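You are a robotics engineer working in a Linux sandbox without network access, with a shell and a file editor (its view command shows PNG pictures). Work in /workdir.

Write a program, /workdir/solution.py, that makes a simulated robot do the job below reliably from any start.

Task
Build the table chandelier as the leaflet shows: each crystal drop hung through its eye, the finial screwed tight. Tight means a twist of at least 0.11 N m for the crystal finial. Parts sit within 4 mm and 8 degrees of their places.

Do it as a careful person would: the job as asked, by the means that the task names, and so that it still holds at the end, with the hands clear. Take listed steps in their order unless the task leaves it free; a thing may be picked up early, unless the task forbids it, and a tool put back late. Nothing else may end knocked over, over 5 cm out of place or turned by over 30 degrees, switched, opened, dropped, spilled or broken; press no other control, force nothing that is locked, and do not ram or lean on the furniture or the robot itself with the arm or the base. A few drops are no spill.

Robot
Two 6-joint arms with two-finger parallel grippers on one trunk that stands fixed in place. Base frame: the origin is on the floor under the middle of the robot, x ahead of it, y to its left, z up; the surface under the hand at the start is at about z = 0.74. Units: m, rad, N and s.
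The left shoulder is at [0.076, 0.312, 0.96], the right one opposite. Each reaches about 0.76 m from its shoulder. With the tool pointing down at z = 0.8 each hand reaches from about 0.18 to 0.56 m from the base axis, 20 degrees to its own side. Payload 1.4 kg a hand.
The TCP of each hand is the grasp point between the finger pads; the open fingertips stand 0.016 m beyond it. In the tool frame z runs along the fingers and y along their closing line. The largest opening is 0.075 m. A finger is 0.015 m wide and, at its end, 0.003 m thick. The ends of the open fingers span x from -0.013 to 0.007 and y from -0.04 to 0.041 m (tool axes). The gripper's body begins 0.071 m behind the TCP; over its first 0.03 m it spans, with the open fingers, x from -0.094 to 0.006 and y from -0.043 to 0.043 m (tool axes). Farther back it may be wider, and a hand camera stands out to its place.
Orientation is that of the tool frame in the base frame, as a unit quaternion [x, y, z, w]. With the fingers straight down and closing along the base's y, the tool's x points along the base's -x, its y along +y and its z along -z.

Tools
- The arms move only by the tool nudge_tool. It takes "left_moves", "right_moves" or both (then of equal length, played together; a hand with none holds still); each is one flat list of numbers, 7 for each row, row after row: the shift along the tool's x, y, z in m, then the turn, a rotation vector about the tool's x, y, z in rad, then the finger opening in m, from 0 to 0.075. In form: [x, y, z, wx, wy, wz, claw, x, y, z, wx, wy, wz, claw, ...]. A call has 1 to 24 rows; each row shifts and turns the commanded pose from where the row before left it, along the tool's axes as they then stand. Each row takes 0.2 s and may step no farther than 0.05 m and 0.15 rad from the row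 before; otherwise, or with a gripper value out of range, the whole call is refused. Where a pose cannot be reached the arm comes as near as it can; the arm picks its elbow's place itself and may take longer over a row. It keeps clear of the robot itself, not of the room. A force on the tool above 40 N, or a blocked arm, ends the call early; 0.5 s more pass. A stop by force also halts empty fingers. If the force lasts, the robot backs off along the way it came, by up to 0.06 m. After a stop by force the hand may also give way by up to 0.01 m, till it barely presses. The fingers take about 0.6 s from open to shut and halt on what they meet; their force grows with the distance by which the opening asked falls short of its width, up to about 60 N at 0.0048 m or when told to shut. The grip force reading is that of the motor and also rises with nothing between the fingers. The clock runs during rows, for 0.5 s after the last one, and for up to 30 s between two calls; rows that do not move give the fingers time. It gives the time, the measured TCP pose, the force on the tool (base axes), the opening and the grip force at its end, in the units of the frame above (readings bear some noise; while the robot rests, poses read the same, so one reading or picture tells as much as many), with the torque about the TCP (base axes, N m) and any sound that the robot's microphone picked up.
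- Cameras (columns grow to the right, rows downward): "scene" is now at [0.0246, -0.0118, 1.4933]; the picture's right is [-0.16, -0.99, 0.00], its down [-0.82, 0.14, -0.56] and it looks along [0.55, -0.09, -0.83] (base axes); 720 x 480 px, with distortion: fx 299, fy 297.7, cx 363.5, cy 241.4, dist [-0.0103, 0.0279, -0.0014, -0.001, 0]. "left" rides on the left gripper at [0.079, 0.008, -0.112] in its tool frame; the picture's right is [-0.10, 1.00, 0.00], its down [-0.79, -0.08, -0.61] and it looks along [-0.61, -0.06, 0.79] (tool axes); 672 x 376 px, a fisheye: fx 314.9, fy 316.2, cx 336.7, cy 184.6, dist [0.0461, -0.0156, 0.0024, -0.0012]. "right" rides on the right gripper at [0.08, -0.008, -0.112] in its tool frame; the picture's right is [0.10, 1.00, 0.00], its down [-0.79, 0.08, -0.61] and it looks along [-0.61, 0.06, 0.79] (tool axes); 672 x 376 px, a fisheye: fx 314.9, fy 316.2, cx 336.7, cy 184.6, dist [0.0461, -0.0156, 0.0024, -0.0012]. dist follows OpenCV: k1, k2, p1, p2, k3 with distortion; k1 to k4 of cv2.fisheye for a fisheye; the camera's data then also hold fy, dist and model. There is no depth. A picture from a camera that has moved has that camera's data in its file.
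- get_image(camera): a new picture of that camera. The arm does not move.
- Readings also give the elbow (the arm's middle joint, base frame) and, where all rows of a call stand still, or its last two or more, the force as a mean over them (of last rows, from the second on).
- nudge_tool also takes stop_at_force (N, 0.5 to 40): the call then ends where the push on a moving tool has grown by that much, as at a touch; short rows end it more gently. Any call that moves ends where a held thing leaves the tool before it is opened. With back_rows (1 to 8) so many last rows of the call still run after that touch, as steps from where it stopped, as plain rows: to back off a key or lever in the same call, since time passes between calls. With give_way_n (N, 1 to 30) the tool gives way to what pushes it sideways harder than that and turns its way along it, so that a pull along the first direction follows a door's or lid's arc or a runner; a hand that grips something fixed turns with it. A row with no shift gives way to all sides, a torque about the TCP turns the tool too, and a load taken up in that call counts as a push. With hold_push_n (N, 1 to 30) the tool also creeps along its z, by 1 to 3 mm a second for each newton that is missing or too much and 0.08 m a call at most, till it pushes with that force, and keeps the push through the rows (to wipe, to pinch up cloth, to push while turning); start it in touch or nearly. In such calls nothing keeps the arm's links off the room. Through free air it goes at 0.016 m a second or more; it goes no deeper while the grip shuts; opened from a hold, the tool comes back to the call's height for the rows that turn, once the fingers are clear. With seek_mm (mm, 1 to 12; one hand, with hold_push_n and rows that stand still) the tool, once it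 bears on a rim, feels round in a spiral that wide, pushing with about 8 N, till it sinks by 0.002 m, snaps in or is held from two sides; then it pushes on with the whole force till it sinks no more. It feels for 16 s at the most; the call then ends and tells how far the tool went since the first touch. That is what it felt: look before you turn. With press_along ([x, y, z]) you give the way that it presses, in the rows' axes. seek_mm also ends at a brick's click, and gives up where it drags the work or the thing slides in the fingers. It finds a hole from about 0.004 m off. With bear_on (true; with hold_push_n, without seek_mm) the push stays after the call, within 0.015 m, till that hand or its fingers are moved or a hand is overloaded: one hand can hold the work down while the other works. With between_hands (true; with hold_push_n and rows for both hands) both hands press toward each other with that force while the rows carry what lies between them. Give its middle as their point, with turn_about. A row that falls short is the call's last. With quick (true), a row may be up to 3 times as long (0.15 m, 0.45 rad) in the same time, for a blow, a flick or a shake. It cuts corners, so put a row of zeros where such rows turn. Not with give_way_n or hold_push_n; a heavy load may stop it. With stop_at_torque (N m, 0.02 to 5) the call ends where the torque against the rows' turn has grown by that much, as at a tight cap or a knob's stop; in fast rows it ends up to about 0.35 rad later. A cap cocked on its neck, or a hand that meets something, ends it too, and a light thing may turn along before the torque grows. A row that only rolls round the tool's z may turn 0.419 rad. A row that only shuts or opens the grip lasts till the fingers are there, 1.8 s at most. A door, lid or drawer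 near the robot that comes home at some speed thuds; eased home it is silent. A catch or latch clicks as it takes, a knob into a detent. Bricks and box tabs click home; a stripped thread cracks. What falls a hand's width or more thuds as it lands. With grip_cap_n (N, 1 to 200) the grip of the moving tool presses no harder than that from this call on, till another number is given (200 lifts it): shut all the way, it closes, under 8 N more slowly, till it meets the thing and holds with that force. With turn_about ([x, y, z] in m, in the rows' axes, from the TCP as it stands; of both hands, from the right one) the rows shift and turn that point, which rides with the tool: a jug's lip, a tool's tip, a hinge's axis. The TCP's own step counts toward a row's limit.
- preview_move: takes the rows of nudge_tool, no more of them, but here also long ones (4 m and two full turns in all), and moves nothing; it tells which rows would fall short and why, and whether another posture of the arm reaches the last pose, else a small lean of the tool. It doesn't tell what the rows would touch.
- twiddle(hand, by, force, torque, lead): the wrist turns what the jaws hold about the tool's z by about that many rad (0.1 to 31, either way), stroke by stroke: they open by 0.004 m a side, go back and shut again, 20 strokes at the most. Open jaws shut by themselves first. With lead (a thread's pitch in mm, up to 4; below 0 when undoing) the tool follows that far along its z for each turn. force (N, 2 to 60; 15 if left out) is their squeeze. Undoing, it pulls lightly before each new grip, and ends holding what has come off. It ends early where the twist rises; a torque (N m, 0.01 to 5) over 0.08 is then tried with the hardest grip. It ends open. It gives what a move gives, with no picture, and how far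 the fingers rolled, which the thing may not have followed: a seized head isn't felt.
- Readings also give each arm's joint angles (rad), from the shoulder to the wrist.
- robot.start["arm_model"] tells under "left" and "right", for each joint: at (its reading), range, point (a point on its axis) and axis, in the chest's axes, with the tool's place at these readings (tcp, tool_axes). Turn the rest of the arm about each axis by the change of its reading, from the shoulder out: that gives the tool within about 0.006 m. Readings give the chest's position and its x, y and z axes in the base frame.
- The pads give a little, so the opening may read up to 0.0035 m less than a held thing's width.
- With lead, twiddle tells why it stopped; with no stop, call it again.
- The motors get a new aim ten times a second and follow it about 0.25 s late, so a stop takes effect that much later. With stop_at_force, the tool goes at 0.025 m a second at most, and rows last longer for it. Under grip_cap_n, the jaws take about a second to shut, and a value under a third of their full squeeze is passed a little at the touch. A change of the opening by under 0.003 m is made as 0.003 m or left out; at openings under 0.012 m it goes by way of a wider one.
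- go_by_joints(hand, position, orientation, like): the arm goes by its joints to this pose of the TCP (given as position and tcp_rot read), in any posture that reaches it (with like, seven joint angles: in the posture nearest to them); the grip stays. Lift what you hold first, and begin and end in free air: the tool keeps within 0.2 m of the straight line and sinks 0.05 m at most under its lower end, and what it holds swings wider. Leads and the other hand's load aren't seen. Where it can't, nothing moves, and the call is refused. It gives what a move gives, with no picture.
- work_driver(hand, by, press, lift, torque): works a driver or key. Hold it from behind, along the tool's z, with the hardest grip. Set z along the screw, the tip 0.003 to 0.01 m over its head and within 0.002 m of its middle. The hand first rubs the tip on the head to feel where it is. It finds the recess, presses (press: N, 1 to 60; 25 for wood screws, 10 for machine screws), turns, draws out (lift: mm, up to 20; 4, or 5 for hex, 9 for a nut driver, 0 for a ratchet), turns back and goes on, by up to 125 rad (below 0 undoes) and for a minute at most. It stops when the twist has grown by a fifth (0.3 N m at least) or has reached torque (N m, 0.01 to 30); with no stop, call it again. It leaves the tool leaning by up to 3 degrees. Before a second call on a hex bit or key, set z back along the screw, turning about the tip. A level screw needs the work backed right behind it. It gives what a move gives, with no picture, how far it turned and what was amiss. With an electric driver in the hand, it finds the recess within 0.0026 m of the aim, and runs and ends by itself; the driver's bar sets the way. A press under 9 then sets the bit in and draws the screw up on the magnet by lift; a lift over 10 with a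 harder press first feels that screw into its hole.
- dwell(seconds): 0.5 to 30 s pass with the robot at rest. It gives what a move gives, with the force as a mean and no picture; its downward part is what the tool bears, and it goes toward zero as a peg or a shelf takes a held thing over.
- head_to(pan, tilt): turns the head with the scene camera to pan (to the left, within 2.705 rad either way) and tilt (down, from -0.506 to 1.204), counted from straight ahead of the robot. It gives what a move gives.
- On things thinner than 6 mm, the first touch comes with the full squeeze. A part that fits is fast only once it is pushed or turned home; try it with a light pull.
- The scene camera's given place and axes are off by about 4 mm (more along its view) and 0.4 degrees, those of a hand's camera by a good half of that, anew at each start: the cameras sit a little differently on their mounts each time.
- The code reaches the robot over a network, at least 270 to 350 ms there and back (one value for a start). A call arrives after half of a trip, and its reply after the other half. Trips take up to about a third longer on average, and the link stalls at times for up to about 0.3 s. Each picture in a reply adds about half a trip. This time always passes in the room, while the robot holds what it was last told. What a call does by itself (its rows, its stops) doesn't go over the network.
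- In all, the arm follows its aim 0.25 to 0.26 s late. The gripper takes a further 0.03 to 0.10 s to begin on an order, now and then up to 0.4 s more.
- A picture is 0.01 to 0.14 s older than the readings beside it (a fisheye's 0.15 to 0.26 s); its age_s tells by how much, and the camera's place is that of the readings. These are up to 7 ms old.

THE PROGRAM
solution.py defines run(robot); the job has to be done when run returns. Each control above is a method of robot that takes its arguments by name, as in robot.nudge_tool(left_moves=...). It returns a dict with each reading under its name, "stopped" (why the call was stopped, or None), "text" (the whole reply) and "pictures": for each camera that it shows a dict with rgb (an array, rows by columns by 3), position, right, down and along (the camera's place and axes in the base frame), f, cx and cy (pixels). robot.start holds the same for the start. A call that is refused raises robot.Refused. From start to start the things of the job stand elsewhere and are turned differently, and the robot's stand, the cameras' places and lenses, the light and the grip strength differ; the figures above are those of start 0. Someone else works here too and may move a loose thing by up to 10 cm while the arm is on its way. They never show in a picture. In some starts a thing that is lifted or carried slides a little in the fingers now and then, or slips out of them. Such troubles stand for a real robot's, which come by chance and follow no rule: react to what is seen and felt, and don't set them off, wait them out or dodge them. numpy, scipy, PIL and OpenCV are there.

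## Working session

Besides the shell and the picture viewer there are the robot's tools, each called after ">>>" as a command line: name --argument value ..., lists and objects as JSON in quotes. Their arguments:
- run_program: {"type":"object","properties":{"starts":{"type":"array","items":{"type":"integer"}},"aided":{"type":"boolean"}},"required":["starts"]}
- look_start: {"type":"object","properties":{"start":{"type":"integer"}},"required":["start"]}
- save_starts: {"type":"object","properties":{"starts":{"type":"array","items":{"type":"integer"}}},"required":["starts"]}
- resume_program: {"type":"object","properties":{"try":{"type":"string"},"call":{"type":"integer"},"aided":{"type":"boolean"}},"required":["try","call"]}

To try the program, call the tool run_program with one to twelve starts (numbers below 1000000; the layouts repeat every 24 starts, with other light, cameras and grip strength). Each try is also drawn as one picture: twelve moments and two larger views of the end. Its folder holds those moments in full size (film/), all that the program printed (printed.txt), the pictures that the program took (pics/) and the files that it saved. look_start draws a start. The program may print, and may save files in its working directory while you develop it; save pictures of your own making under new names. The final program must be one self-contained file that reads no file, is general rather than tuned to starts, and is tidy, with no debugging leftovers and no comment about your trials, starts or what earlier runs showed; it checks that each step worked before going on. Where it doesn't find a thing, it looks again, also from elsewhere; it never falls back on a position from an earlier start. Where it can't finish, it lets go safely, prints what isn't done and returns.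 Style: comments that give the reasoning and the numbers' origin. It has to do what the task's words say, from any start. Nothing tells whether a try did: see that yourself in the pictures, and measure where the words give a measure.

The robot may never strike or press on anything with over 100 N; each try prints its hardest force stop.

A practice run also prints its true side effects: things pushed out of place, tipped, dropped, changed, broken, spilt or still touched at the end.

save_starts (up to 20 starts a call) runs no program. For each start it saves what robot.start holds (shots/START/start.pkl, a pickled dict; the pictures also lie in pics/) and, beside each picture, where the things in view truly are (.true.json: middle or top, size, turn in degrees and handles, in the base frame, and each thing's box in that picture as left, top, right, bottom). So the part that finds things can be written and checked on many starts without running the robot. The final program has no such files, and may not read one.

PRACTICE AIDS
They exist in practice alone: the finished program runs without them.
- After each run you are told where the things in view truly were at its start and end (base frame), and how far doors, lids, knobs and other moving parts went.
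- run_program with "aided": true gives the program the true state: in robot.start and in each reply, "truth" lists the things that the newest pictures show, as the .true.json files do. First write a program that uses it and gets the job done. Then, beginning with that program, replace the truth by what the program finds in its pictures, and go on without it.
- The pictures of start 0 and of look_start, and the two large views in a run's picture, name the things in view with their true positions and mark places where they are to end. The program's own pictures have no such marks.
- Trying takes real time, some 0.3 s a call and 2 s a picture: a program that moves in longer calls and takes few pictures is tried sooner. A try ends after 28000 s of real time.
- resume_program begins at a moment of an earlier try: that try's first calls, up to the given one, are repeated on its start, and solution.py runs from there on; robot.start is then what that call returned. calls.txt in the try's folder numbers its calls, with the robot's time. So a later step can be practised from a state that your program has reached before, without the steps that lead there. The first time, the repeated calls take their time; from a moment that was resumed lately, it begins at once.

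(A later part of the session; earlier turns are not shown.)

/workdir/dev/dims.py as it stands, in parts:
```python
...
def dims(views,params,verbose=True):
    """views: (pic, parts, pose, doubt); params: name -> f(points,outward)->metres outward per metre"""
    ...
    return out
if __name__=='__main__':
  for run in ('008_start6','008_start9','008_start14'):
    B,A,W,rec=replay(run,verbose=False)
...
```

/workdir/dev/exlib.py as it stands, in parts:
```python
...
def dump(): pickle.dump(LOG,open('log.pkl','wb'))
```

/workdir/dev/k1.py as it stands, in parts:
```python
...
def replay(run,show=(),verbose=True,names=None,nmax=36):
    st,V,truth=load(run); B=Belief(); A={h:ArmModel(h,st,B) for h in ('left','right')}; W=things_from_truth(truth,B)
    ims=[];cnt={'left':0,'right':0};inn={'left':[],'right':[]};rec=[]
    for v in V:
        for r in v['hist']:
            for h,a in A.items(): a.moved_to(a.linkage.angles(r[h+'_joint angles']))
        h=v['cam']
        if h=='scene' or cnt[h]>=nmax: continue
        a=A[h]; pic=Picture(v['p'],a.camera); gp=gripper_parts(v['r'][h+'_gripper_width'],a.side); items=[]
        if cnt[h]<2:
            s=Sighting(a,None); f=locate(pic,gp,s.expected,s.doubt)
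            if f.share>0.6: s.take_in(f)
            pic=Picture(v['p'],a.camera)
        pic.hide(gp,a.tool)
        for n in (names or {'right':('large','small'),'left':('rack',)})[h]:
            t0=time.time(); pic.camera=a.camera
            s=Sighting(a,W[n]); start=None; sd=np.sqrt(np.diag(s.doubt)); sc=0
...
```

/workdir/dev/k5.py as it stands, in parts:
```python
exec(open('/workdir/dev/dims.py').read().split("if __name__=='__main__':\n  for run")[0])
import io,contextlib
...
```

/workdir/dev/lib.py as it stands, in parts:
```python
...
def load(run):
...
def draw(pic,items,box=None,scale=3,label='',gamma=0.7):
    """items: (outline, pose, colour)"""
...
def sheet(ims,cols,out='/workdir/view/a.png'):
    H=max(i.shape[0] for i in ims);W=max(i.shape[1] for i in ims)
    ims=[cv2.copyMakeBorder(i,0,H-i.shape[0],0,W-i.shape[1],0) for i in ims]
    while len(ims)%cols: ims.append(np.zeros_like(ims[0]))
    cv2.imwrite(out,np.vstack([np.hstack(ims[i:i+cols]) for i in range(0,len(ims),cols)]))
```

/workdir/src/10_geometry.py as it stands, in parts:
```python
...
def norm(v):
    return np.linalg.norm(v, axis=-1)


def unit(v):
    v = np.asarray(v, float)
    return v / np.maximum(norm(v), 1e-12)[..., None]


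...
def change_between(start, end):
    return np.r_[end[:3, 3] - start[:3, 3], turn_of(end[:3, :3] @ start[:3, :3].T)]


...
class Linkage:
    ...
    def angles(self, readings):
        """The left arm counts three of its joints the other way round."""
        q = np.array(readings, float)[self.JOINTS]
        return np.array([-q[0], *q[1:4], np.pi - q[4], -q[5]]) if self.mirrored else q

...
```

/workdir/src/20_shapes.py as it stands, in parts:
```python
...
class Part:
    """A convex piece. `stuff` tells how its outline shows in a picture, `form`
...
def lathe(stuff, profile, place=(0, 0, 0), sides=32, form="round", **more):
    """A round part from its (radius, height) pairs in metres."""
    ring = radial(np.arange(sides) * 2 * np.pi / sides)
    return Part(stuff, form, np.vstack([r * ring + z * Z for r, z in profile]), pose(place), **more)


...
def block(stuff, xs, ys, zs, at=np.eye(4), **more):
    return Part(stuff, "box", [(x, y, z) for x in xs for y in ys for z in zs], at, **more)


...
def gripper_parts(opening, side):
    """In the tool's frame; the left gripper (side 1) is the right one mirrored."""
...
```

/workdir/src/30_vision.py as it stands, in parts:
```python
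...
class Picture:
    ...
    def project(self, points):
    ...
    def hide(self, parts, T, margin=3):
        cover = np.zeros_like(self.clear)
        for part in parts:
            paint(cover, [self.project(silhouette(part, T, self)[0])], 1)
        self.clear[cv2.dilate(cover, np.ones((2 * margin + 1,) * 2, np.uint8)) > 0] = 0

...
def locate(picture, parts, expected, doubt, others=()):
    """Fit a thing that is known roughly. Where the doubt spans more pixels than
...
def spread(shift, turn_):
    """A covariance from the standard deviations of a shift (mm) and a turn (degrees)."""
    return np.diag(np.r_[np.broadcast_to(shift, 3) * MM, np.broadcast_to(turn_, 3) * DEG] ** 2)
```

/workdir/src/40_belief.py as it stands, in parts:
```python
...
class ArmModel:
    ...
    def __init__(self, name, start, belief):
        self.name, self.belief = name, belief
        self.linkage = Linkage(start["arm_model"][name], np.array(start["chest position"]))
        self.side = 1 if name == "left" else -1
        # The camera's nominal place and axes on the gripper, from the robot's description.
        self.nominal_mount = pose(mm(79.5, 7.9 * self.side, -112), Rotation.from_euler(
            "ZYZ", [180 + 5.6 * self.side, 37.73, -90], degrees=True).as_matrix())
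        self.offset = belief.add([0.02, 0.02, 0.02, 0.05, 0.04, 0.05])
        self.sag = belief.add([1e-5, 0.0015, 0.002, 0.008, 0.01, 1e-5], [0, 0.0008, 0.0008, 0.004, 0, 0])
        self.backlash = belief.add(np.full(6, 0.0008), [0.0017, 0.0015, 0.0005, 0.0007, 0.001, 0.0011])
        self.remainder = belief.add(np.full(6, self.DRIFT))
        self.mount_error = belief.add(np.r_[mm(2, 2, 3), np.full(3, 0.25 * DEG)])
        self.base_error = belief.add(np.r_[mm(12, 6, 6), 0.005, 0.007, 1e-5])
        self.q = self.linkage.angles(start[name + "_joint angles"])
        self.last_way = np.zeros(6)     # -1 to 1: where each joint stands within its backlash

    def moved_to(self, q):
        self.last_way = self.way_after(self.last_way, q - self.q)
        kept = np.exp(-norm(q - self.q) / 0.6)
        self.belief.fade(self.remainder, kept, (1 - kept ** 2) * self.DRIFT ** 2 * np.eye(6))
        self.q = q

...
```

View /workdir/view/a.png

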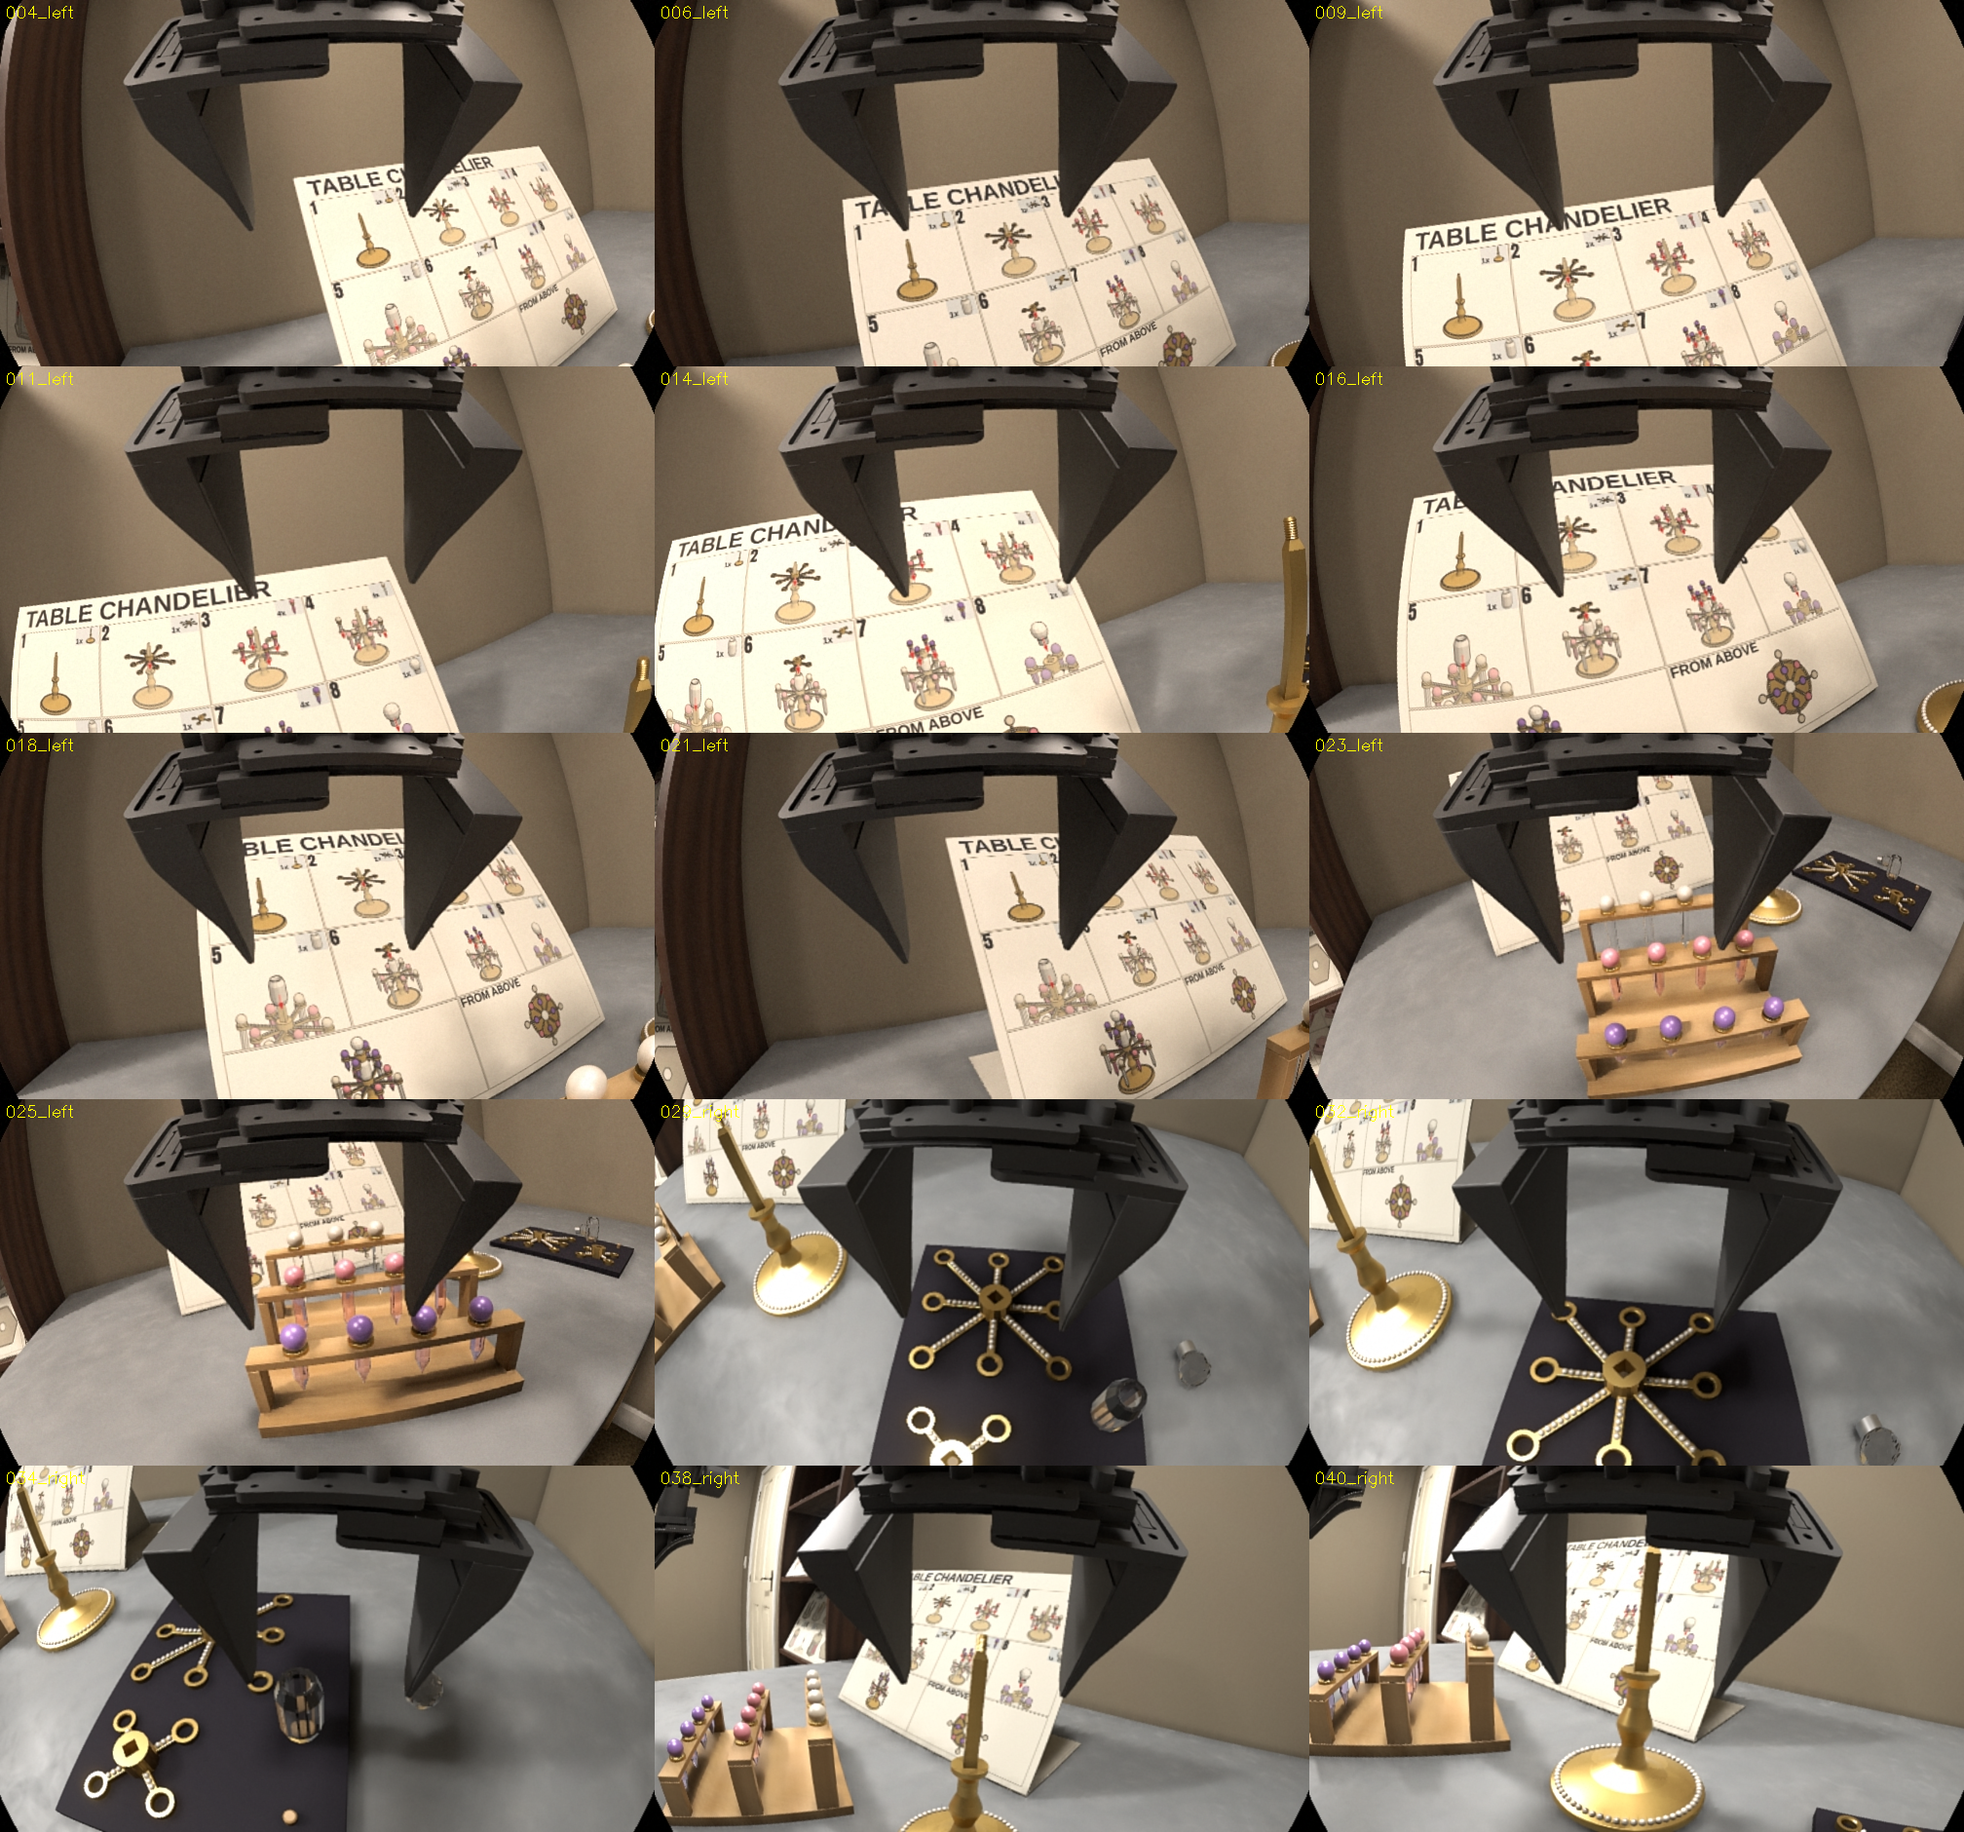

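```bash
cd /workdir && cat > dev/k8.py <<'EOF'
exec(open('/workdir/dev/dims.py').read().split("if __name__=='__main__':\n  for run")[0])
import io,contextlib
CAL={}
def calibrated(run):
    """all hand views of a run with calibrated cameras"""
    f=f'/workdir/dev/cams_{run}.pkl'
    st,V,truth=load(run)
    if not os.path.exists(f):
        with contextlib.redirect_stdout(io.StringIO()): B,A,W,rec=replay(run,verbose=False)
        out=[]
        for a in A.values(): a.q=a.linkage.angles(st[a.name+'_joint angles']); B.values[a.remainder]=0
        for v in V:
            for r in v['hist']:
                for h,a in A.items(): a.moved_to(a.linkage.angles(r[h+'_joint angles']))
            out.append((A[v['cam']].camera,A[v['cam']].tool,A['right'].tool) if v['cam']!='scene' else None)
        pickle.dump((out,{k:w.pose for k,w in W.items()}),open(f,'wb'))
    out,P=pickle.load(open(f,'rb'))
    for v,o in zip(V,out):
        if o: v['camera'],v['tool'],v['rtool']=o
    return V,P,truth
def rectify(pic,origin,ex,ey,xs,ys,res,grid_=10,gamma=0.7):
    u=np.arange(xs[0],xs[1],1/res); w=np.arange(ys[1],ys[0],-1/res)
    P=origin+u[None,:,None]*MM*ex+w[:,None,None]*MM*ey
    im=cv2.remap((255*(pic.rgb/255)**gamma).astype(np.uint8),pic.project(P).astype(np.float32),None,cv2.INTER_CUBIC)[...,::-1].copy()
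    ov=im.copy()
    for x in range(int(np.ceil(xs[0]/grid_))*grid_,int(xs[1]),grid_):
        c=int((x-xs[0])*res); cv2.line(ov,(c,0),(c,len(w)),(255,255,0),1); cv2.putText(im,str(x),(c+2,len(w)-4),0,0.35,(0,0,255),1);cv2.putText(ov,str(x),(c+2,len(w)-4),0,0.35,(0,0,255),1)
    for y in range(int(np.ceil(ys[0]/grid_))*grid_,int(ys[1]),grid_):
        c=int((ys[1]-y)*res); cv2.line(ov,(0,c),(len(u),c),(255,255,0),1); cv2.putText(im,str(y),(2,c-2),0,0.35,(0,0,255),1);cv2.putText(ov,str(y),(2,c-2),0,0.35,(0,0,255),1)
    return cv2.addWeighted(im,0.7,ov,0.3,0)
if __name__=='__main__':
  ims=[]
  for run in ('008_start6','008_start9','008_start14'):
    V,P,truth=calibrated(run)
    for i,v in enumerate(V):
        if v['cam']=='right' and i>len(V)-9:
            pic=Picture(v['p'],v['camera']); o=P['foot'][:3,3]
            px=pic.project(o+np.array([[0,0,0.1],[0,0,0.19]]))
            print(run,i,px.round(),pic.eye-o)
            if (px>0).all() and (px<[672,376]).all() and norm((pic.eye-o)[:2])<0.25:
                ims.append(rectify(pic,o,unit(np.cross(Z,pic.eye-o)),Z,(-22,22),(10,200),5,5))
  sheet(ims,len(ims))
EOF
python dev/k8.py
```

```text
008_start6 88 [[324.  73.]
 [315. 201.]] [-0.13 -0.08  0.25]
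008_start6 89 [[320.  59.]
 [306. 276.]] [-0.11 -0.06  0.17]
008_start6 90 [[311. 162.]
 [303. 359.]] [-0.11 -0.07  0.11]
008_start6 91 [[312. 177.]
 [307. 300.]] [-0.19 -0.12  0.11]
008_start6 92 [[542. 395.]
 [564. 481.]] [-0.23 -0.26  0.16]
008_start6 93 [[506. 317.]
 [506. 393.]] [-0.28 -0.28  0.09]
008_start6 94 [[579. 407.]
 [623. 494.]] [-0.17 -0.25  0.18]
008_start6 95 [[630. 296.]
 [638. 376.]] [-0.21 -0.36  0.11]
008_start9 88 [[342. 113.]
 [308. 176.]] [-0.18 -0.35  0.2 ]
008_start9 89 [[366.  32.]
 [324. 106.]] [-0.14 -0.31  0.17]
008_start9 90 [[361.  63.]
 [319. 139.]] [-0.11 -0.3   0.11]
008_start9 91 [[348.  88.]
 [316. 149.]] [-0.14 -0.38  0.07]
008_start9 92 [[462. 360.]
 [446. 422.]] [-0.11 -0.47  0.11]
008_start9 93 [[459. 261.]
 [436. 311.]] [-0.1  -0.5   0.03]
008_start9 94 [[481. 407.]
 [467. 476.]] [-0.09 -0.43  0.16]
008_start9 95 [[566. 255.]
 [548. 310.]] [-0.04 -0.55  0.09]
008_start14 88 [[332.  78.]
 [313. 203.]] [-0.13 -0.09  0.25]
008_start14 89 [[336.  69.]
 [303. 283.]] [-0.1  -0.07  0.17]
008_start14 90 [[314. 182.]
 [287. 375.]] [-0.11 -0.07  0.11]
008_start14 91 [[309. 183.]
 [292. 308.]] [-0.18 -0.12  0.11]
008_start14 92 [[422. 435.]
 [429. 524.]] [-0.24 -0.23  0.16]
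008_start14 93 [[402. 344.]
 [397. 418.]] [-0.3  -0.26  0.09]
008_start14 94 [[450. 465.]
 [475. 566.]] [-0.18 -0.22  0.18]
008_start14 95 [[529. 336.]
 [530. 413.]] [-0.24 -0.33  0.12]
```

View /workdir/view/a.png

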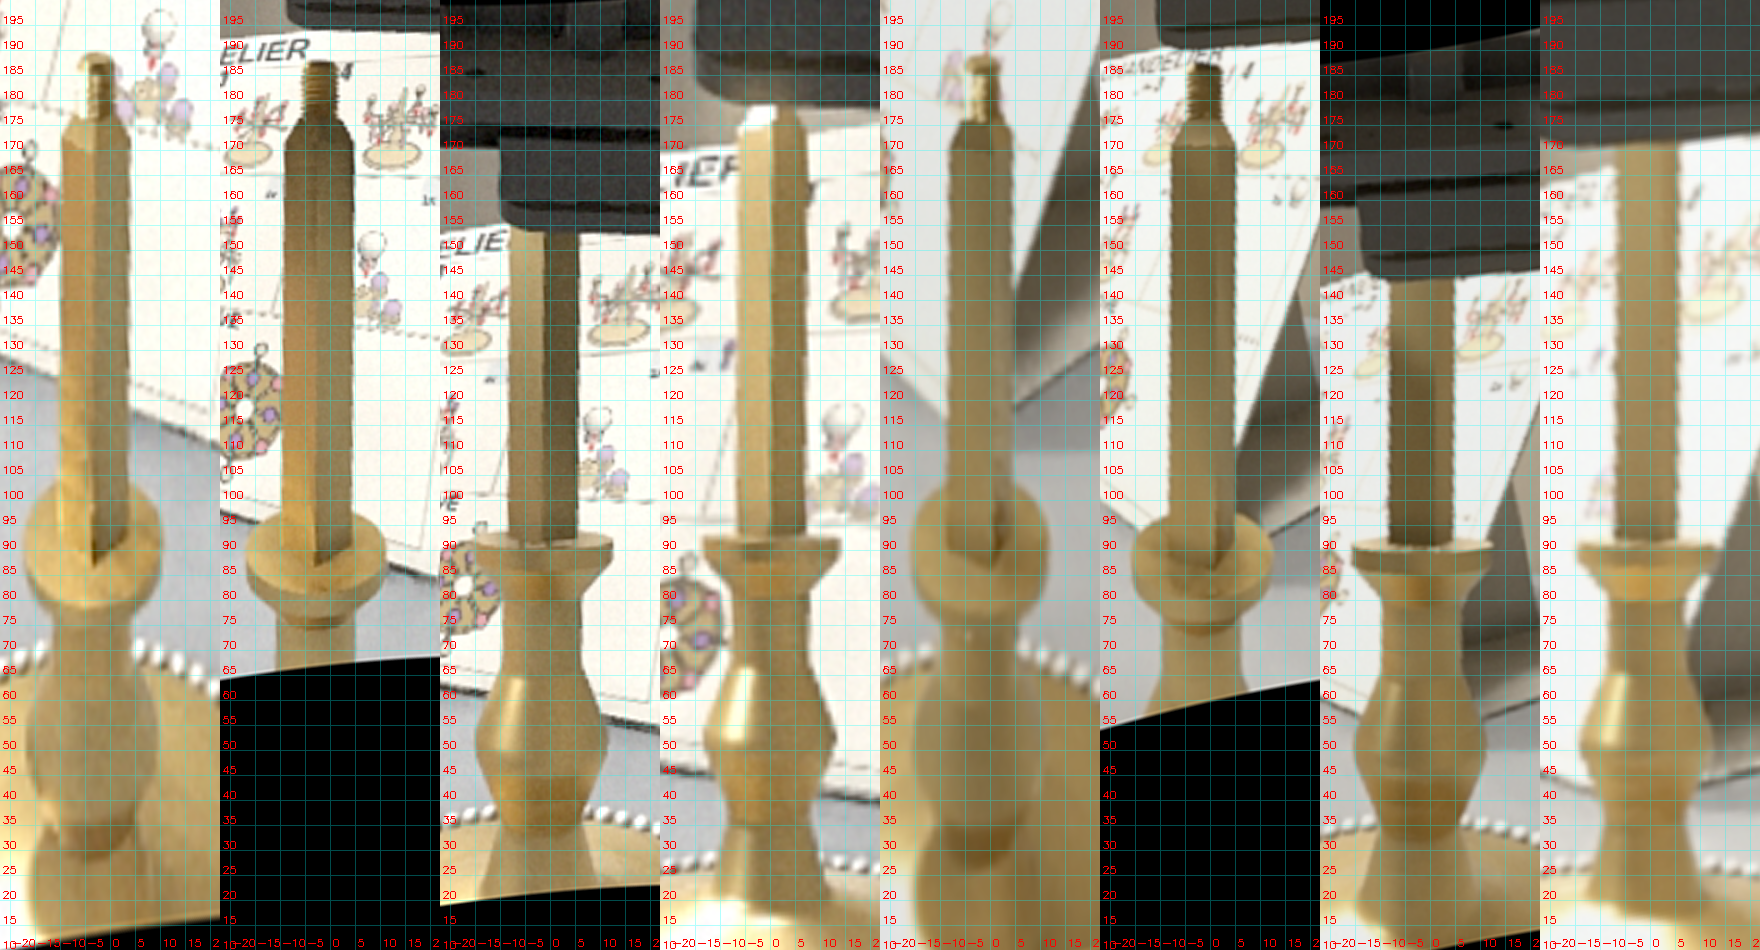

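```bash
cd /workdir && cat > dev/k9.py <<'EOF'
exec(open('/workdir/dev/k8.py').read().split("if __name__=='__main__':\n  ims")[0])
N=dict(b0=[60,0],b1=[60,5],b2=[57,8],d0=[51,9],d1=[26,16],d2=[11,26],n0=[8,38],bu=[13,55],n1=[8,70],n2=[8,85],c0=[13.5,91],c1=[13.5,95],sh=[4.8,175],t0=[3.6,181],t1=[3.6,191])
def fp():
    L=lambda *k,**m:lathe("gold",mm(*[N[i] for i in k]),**m)
    side=np.array([-1,1])*N['sh'][0]*MM; j=np.linspace(N['c1'][1],N['sh'][1],5)*MM
    tap=Part('gold','box',[(x*r,y*r,z) for r,z in mm(N['sh'],(2.6,N['t0'][1])) for x in (-1,1) for y in (-1,1)],trust=0)
    return [L('b0','b1','b2',sides=64),lathe("white", mm((56, 8), (56, 11)), trust=0),L('d0','d1','d2',trust=0),L('d2','n0'),L('n0','bu','n1'),L('n1','n2'),L('n2','c0','c1'),tap,L('t0','t1')]+[block('gold',side,side,z) for z in zip(j,j[1:])]
def params():
    keys=list(N); zs=np.array([N[k][1] for k in keys])*MM; out={}
    sq=lambda P:(P[:,2]>zs[keys.index('c1')]-1e-4)&(P[:,2]<zs[keys.index('sh')]+1e-4)&(norm(P[:,:2])<0.009)
    for i,k in enumerate(keys):
        if k in('d0','d1'): continue
        hat=lambda P,i=i:np.interp(P[:,2],zs,np.eye(len(zs))[i])*~sq(P)
        if k=='sh': out['sh.0']=lambda P,Nn:sq(P)*np.sum(np.sign(P[:,:2])*Nn[:,:2],1); continue
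        if k!='b0': out[k+'.0']=lambda P,Nn,hat=hat:hat(P)*np.sum(unit(P*[1,1,0])*Nn,1)
        if k not in('b0','t1','t0'): out[k+'.1']=lambda P,Nn,hat=hat:hat(P)*Nn[:,2]
    return out
views=[]
for run in ('008_start6','008_start9','008_start14'):
    V,P,truth=calibrated(run)
    for i,v in enumerate(V):
        if v['cam']=='scene' or i<2: continue
        pic=Picture(v['p'],v['camera']); o=P['foot'][:3,3]
        px=pic.project(o+np.array([[0,0,0.02],[0,0,0.12]]))
        if not((px[1]>0).all() and (px[1]<[672,376]).all()) or norm(pic.eye-o-0.1*Z)>0.33: continue
        pic.hide(gripper_parts(v['r'][v['cam']+'_gripper_width'],1 if v['cam']=='left' else -1),v['tool'])
        D=spread(3,(0.2,0.2,1)); f=locate(pic,fp(),P['foot'],D)
        if f.share>0.5 and f.count>60: views.append([pic,f.pose,D]); print(run,i,'%.2f'%f.share,f.count,change_between(P['foot'],f.pose)[:3]*1e3)
for it in range(4):
    x=dims([(pic,fp(),T,D) for pic,T,D in views],params(),verbose=it==3)
    for k,v in x.items(): n,j=k.split('.'); N[n][int(j)]+=v*1e3
    for v in views: v[1]=Fit(v[0],fp(),v[1],v[2]).pose
print({k:np.round(v,1).tolist() for k,v in N.items()})
ims=[]
for pic,T,D in sorted(views,key=lambda v:norm(v[0].eye-v[1][:3,3]-0.1*Z))[:8]:
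    f=Fit(pic,fp(),T,D); ims.append(draw(pic,[(f.outline,f.pose,(0,255,0))],scale=560,label='%.2f'%f.share))
sheet(ims,4)
EOF
python dev/k9.py
```

```text
008_start6 6 0.87 124 [ 3.31  0.99 -4.12]
008_start6 12 0.96 148 [ 4.35  2.94 -1.05]
008_start6 16 0.92 126 [ 2.99  3.8  -3.42]
008_start6 18 0.94 145 [ 4.24 -0.95 -2.97]
008_start6 19 0.88 119 [ 3.98  3.65 -4.48]
008_start6 21 0.96 95 [ 4.46  2.24 -2.64]
008_start6 24 0.87 120 [ 2.9   3.81 -4.58]
008_start6 37 0.94 94 [3.84 0.94 0.52]
008_start6 40 0.89 86 [ 8.52 -1.66 -2.99]
008_start6 46 0.95 112 [ 8.15 -0.98 -1.06]
008_start6 53 0.95 110 [ 7.59 -5.38 -2.18]
008_start6 88 0.89 101 [-0.15  4.34 -3.47]
008_start6 89 0.89 161 [-4.39  1.2  -1.9 ]
008_start6 90 0.90 159 [-1.11  1.57 -2.57]
008_start6 91 0.94 178 [ 2.85  2.21 -2.69]
008_start9 9 0.79 104 [ 0.53  1.81 -2.2 ]
008_start9 10 0.69 91 [ 0.32  1.87 -3.01]
008_start9 12 0.90 136 [ 3.31  2.53 -3.04]
008_start9 15 0.76 77 [ 0.22  2.88 -3.27]
008_start9 16 0.78 124 [ 1.03  3.16 -3.66]
008_start9 18 0.83 125 [ 2.21  2.64 -4.23]
008_start9 20 0.86 152 [ 3.14  1.15 -3.1 ]
008_start9 21 0.80 113 [ 1.84  3.98 -2.98]
008_start9 23 0.80 111 [ 1.91  2.34 -4.23]
008_start9 26 0.79 76 [ 0.72  2.92 -1.45]
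008_start9 39 0.94 64 [-0.4   0.57  0.34]
008_start9 43 0.84 118 [ 2.65 -2.93 -3.18]
008_start9 45 0.95 95 [ 1.1  -2.48 -1.57]
008_start9 49 0.97 164 [ 2.08 -1.7  -3.17]
008_start9 52 0.92 87 [ 1.12 -2.99 -1.58]
008_start9 56 0.95 95 [ 1.22 -2.81 -1.94]
008_start9 58 0.92 105 [ 2.86 -4.13 -3.12]
008_start9 59 0.86 120 [ 1.25 -3.73 -2.87]
008_start9 66 0.97 66 [ 1.47 -1.53 -1.92]
008_start9 67 0.81 74 [ 2.07 -3.89 -3.5 ]
008_start9 68 0.85 74 [ 0.93 -1.92 -3.14]
008_start9 70 0.94 117 [ 2.94 -2.44 -2.12]
008_start9 90 0.65 69 [ 0.78  1.34 -2.85]
008_start14 6 0.87 82 [ 2.74  0.92 -2.95]
008_start14 7 0.93 90 [-0.86 -1.36 -1.27]
008_start14 10 0.85 124 [ 0.96  1.67 -3.63]
008_start14 17 0.87 68 [ 3.13  1.25 -3.24]
008_start14 18 0.80 128 [ 4.36 -2.52 -3.54]
008_start14 21 0.89 132 [ 0.72  0.77 -0.32]
008_start14 29 0.78 83 [ 1.93  0.52 -3.66]
008_start14 33 0.94 88 [ 1.18  1.8  -4.11]
008_start14 54 0.96 108 [ 4.91 -2.76 -4.  ]
008_start14 88 0.81 92 [ 0.23  2.75 -3.95]
008_start14 89 0.88 156 [-4.1  -0.32 -2.35]
008_start14 90 0.82 144 [-1.24  1.56 -3.58]
008_start14 91 0.92 184 [ 1.47  2.58 -3.28]
mad 0.211 {'b1.0': '0.06±0.02', 'b1.1': '-0.10±0.07', 'b2.0': '-0.00±3.00', 'b2.1': '0.00±3.00', 'd2.0': '0.02±0.78', 'd2.1': '0.00±2.90', 'n0.0': '-0.01±0.08', 'n0.1': '-0.04±0.21', 'bu.0': '0.00±0.02', 'bu.1': '-0.01±0.07', 'n1.0': '0.02±0.03', 'n1.1': '-0.12±0.12', 'n2.0': '-0.03±0.03', 'n2.1': '-0.15±0.08', 'c0.0': '-0.00±0.03', 'c0.1': '-0.02±0.07', 'c1.0': '0.00±0.02', 'c1.1': '-0.03±0.04', 'sh.0': '0.00±0.00', 't0.0': '-0.01±0.03', 't1.0': '-0.01±0.03'}
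{'b0': [60, 0], 'b1': [61.2, 5.7], 'b2': [57.0, 8.0], 'd0': [51, 9], 'd1': [26, 16], 'd2': [10.9, 26.0], 'n0': [7.7, 38.2], 'bu': [13.4, 53.9], 'n1': [7.7, 69.2], 'n2': [7.5, 83.2], 'c0': [13.6, 90.3], 'c1': [14.0, 94.3], 'sh': [4.9, 175.0], 't0': [3.4, 181.0], 't1': [3.4, 191.0]}
```

View /workdir/view/a.png

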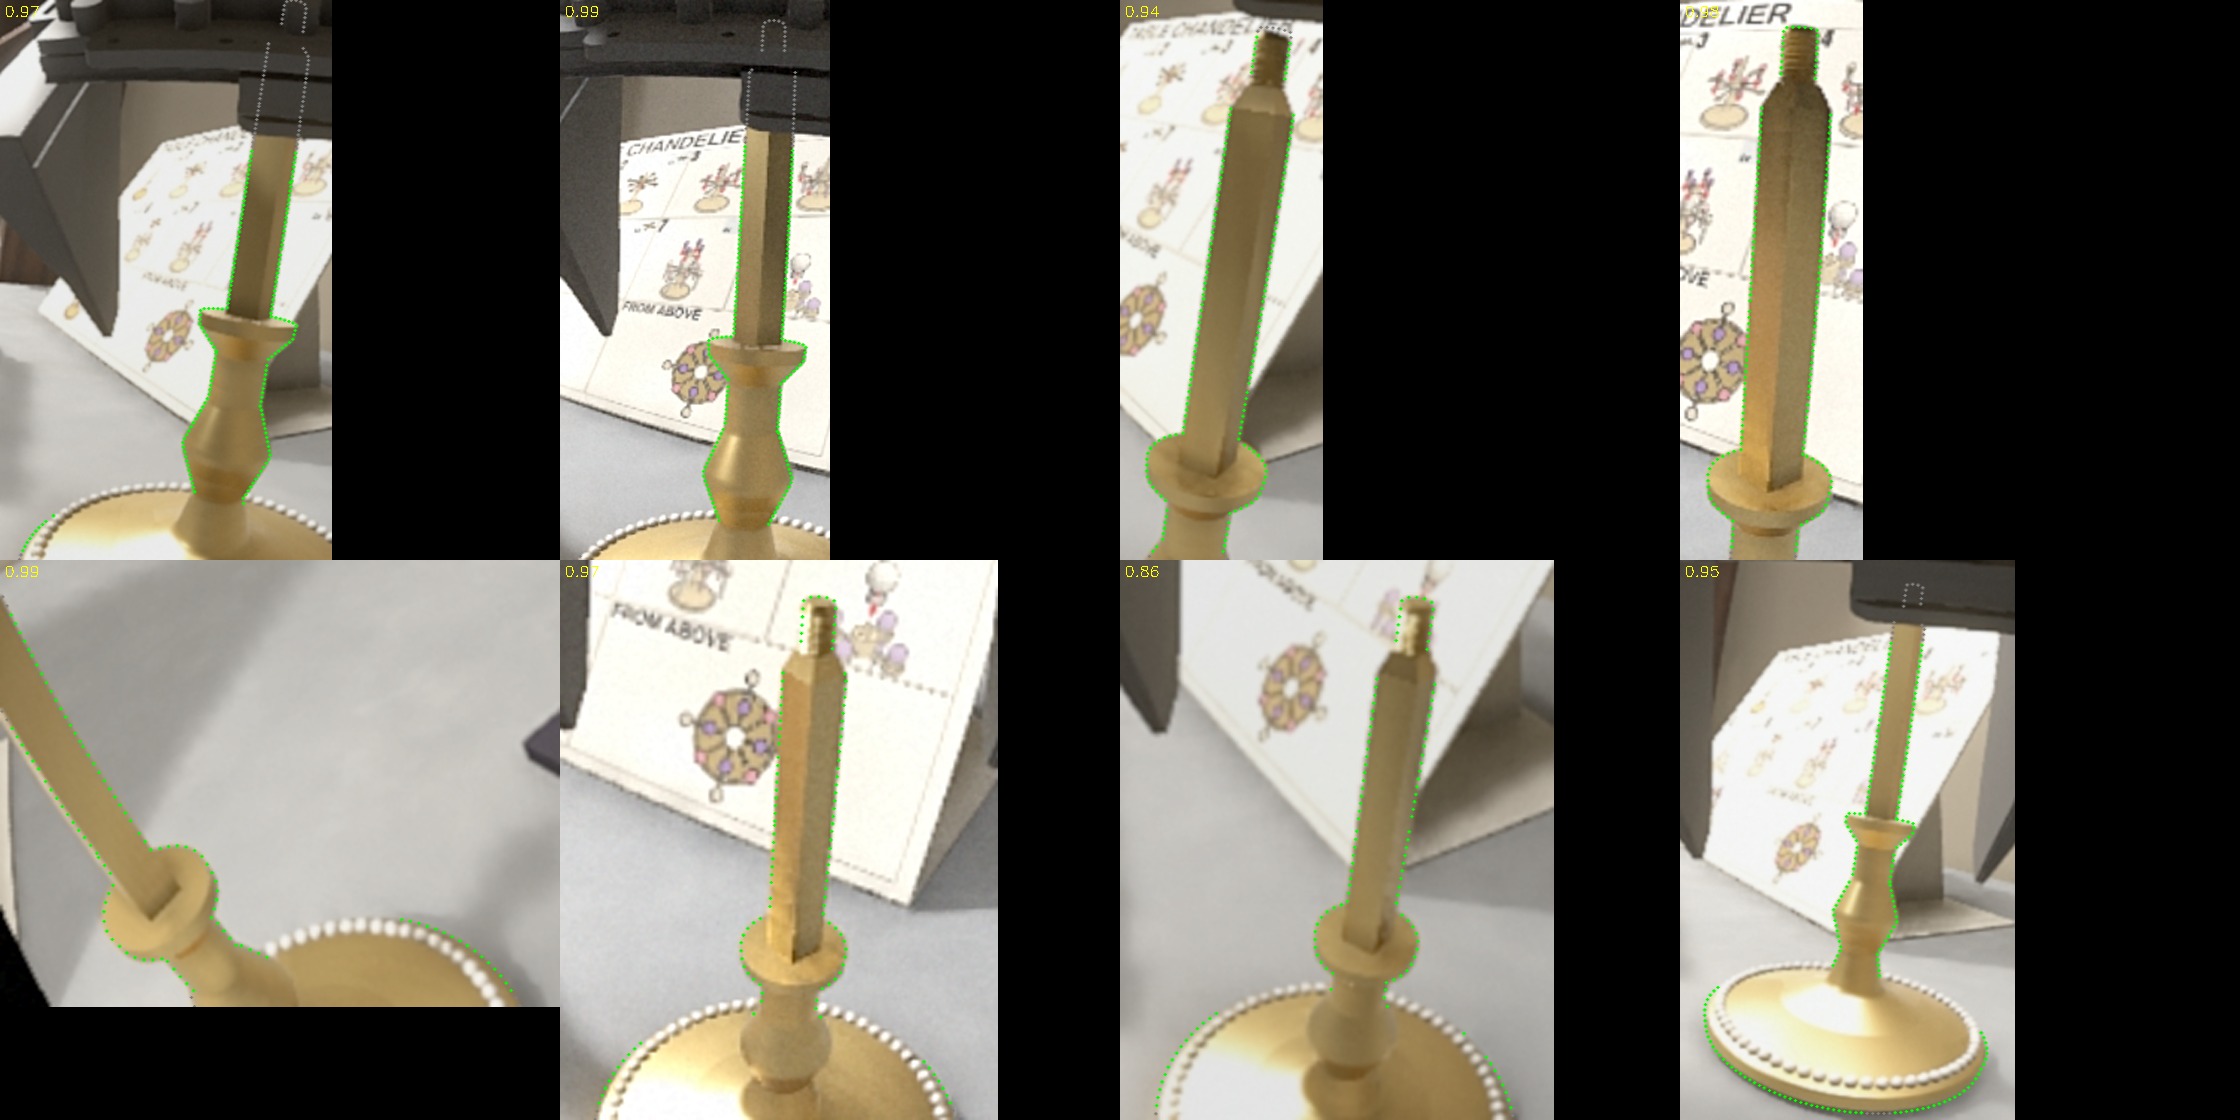

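```bash
cd /workdir && python - <<'EOF'
s=open('dev/k9.py').read()
s=s.replace("N=dict(b0=[60,0],b1=[60,5],b2=[57,8],d0=[51,9],d1=[26,16],d2=[11,26],n0=[8,38],bu=[13,55],n1=[8,70],n2=[8,85],c0=[13.5,91],c1=[13.5,95],sh=[4.8,175],t0=[3.6,181],t1=[3.6,191])",
"N=dict(b0=[60,0],b1=[60,5],b2=[57,8],d0=[51,9],d1=[26,15],d2=[11,23],n0=[7.7,35],bu=[13.4,51],n1=[7.7,66],n2=[7.5,80],c0=[13.6,87],c1=[14,91],sh=[4.9,171.5],t0=[3.4,177.5],t1=[3.4,187.5])")
s=s.replace("if k not in('b0','t1','t0')","if k not in('b0','t0')").replace("D=spread(3,(0.2,0.2,1))","D=spread((3,3,1.5),(0.2,0.2,1))")
s=s.replace("; print(run,i,'%.2f'%f.share,f.count,change_between(P['foot'],f.pose)[:3]*1e3)","")
s=s.replace("ims=[]\nfor pic,T,D in sorted","print(np.mean([v[1][2,3] for v in views]),np.std([v[1][2,3] for v in views]))\nims=[]\nfor pic,T,D in sorted").replace("[:8]:","[7:40:4][:8]:")
open('dev/k9.py','w').write(s)
EOF
python dev/k9.py
```

```text
mad 0.216 {'b1.0': '0.04±0.03', 'b1.1': '0.12±0.11', 'b2.0': '0.00±3.00', 'b2.1': '0.00±3.00', 'd2.0': '0.07±0.79', 'd2.1': '0.02±2.90', 'n0.0': '0.02±0.07', 'n0.1': '0.19±0.21', 'bu.0': '0.00±0.02', 'bu.1': '0.13±0.07', 'n1.0': '0.01±0.02', 'n1.1': '0.11±0.12', 'n2.0': '-0.00±0.03', 'n2.1': '0.14±0.08', 'c0.0': '-0.01±0.03', 'c0.1': '0.13±0.07', 'c1.0': '0.01±0.02', 'c1.1': '0.14±0.05', 'sh.0': '0.00±0.00', 't0.0': '0.00±0.03', 't1.0': '0.00±0.03', 't1.1': '0.12±0.06'}
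{'b0': [60, 0], 'b1': [60.4, 4.6], 'b2': [57.0, 8.0], 'd0': [51, 9], 'd1': [26, 15], 'd2': [11.2, 23.1], 'n0': [7.5, 36.8], 'bu': [13.2, 52.3], 'n1': [7.7, 67.3], 'n2': [7.4, 81.1], 'c0': [13.4, 88.1], 'c1': [13.8, 92.0], 'sh': [4.8, 171.5], 't0': [3.4, 177.5], 't1': [3.4, 187.6]}
0.7407919752068823 0.0009583417074778205
```

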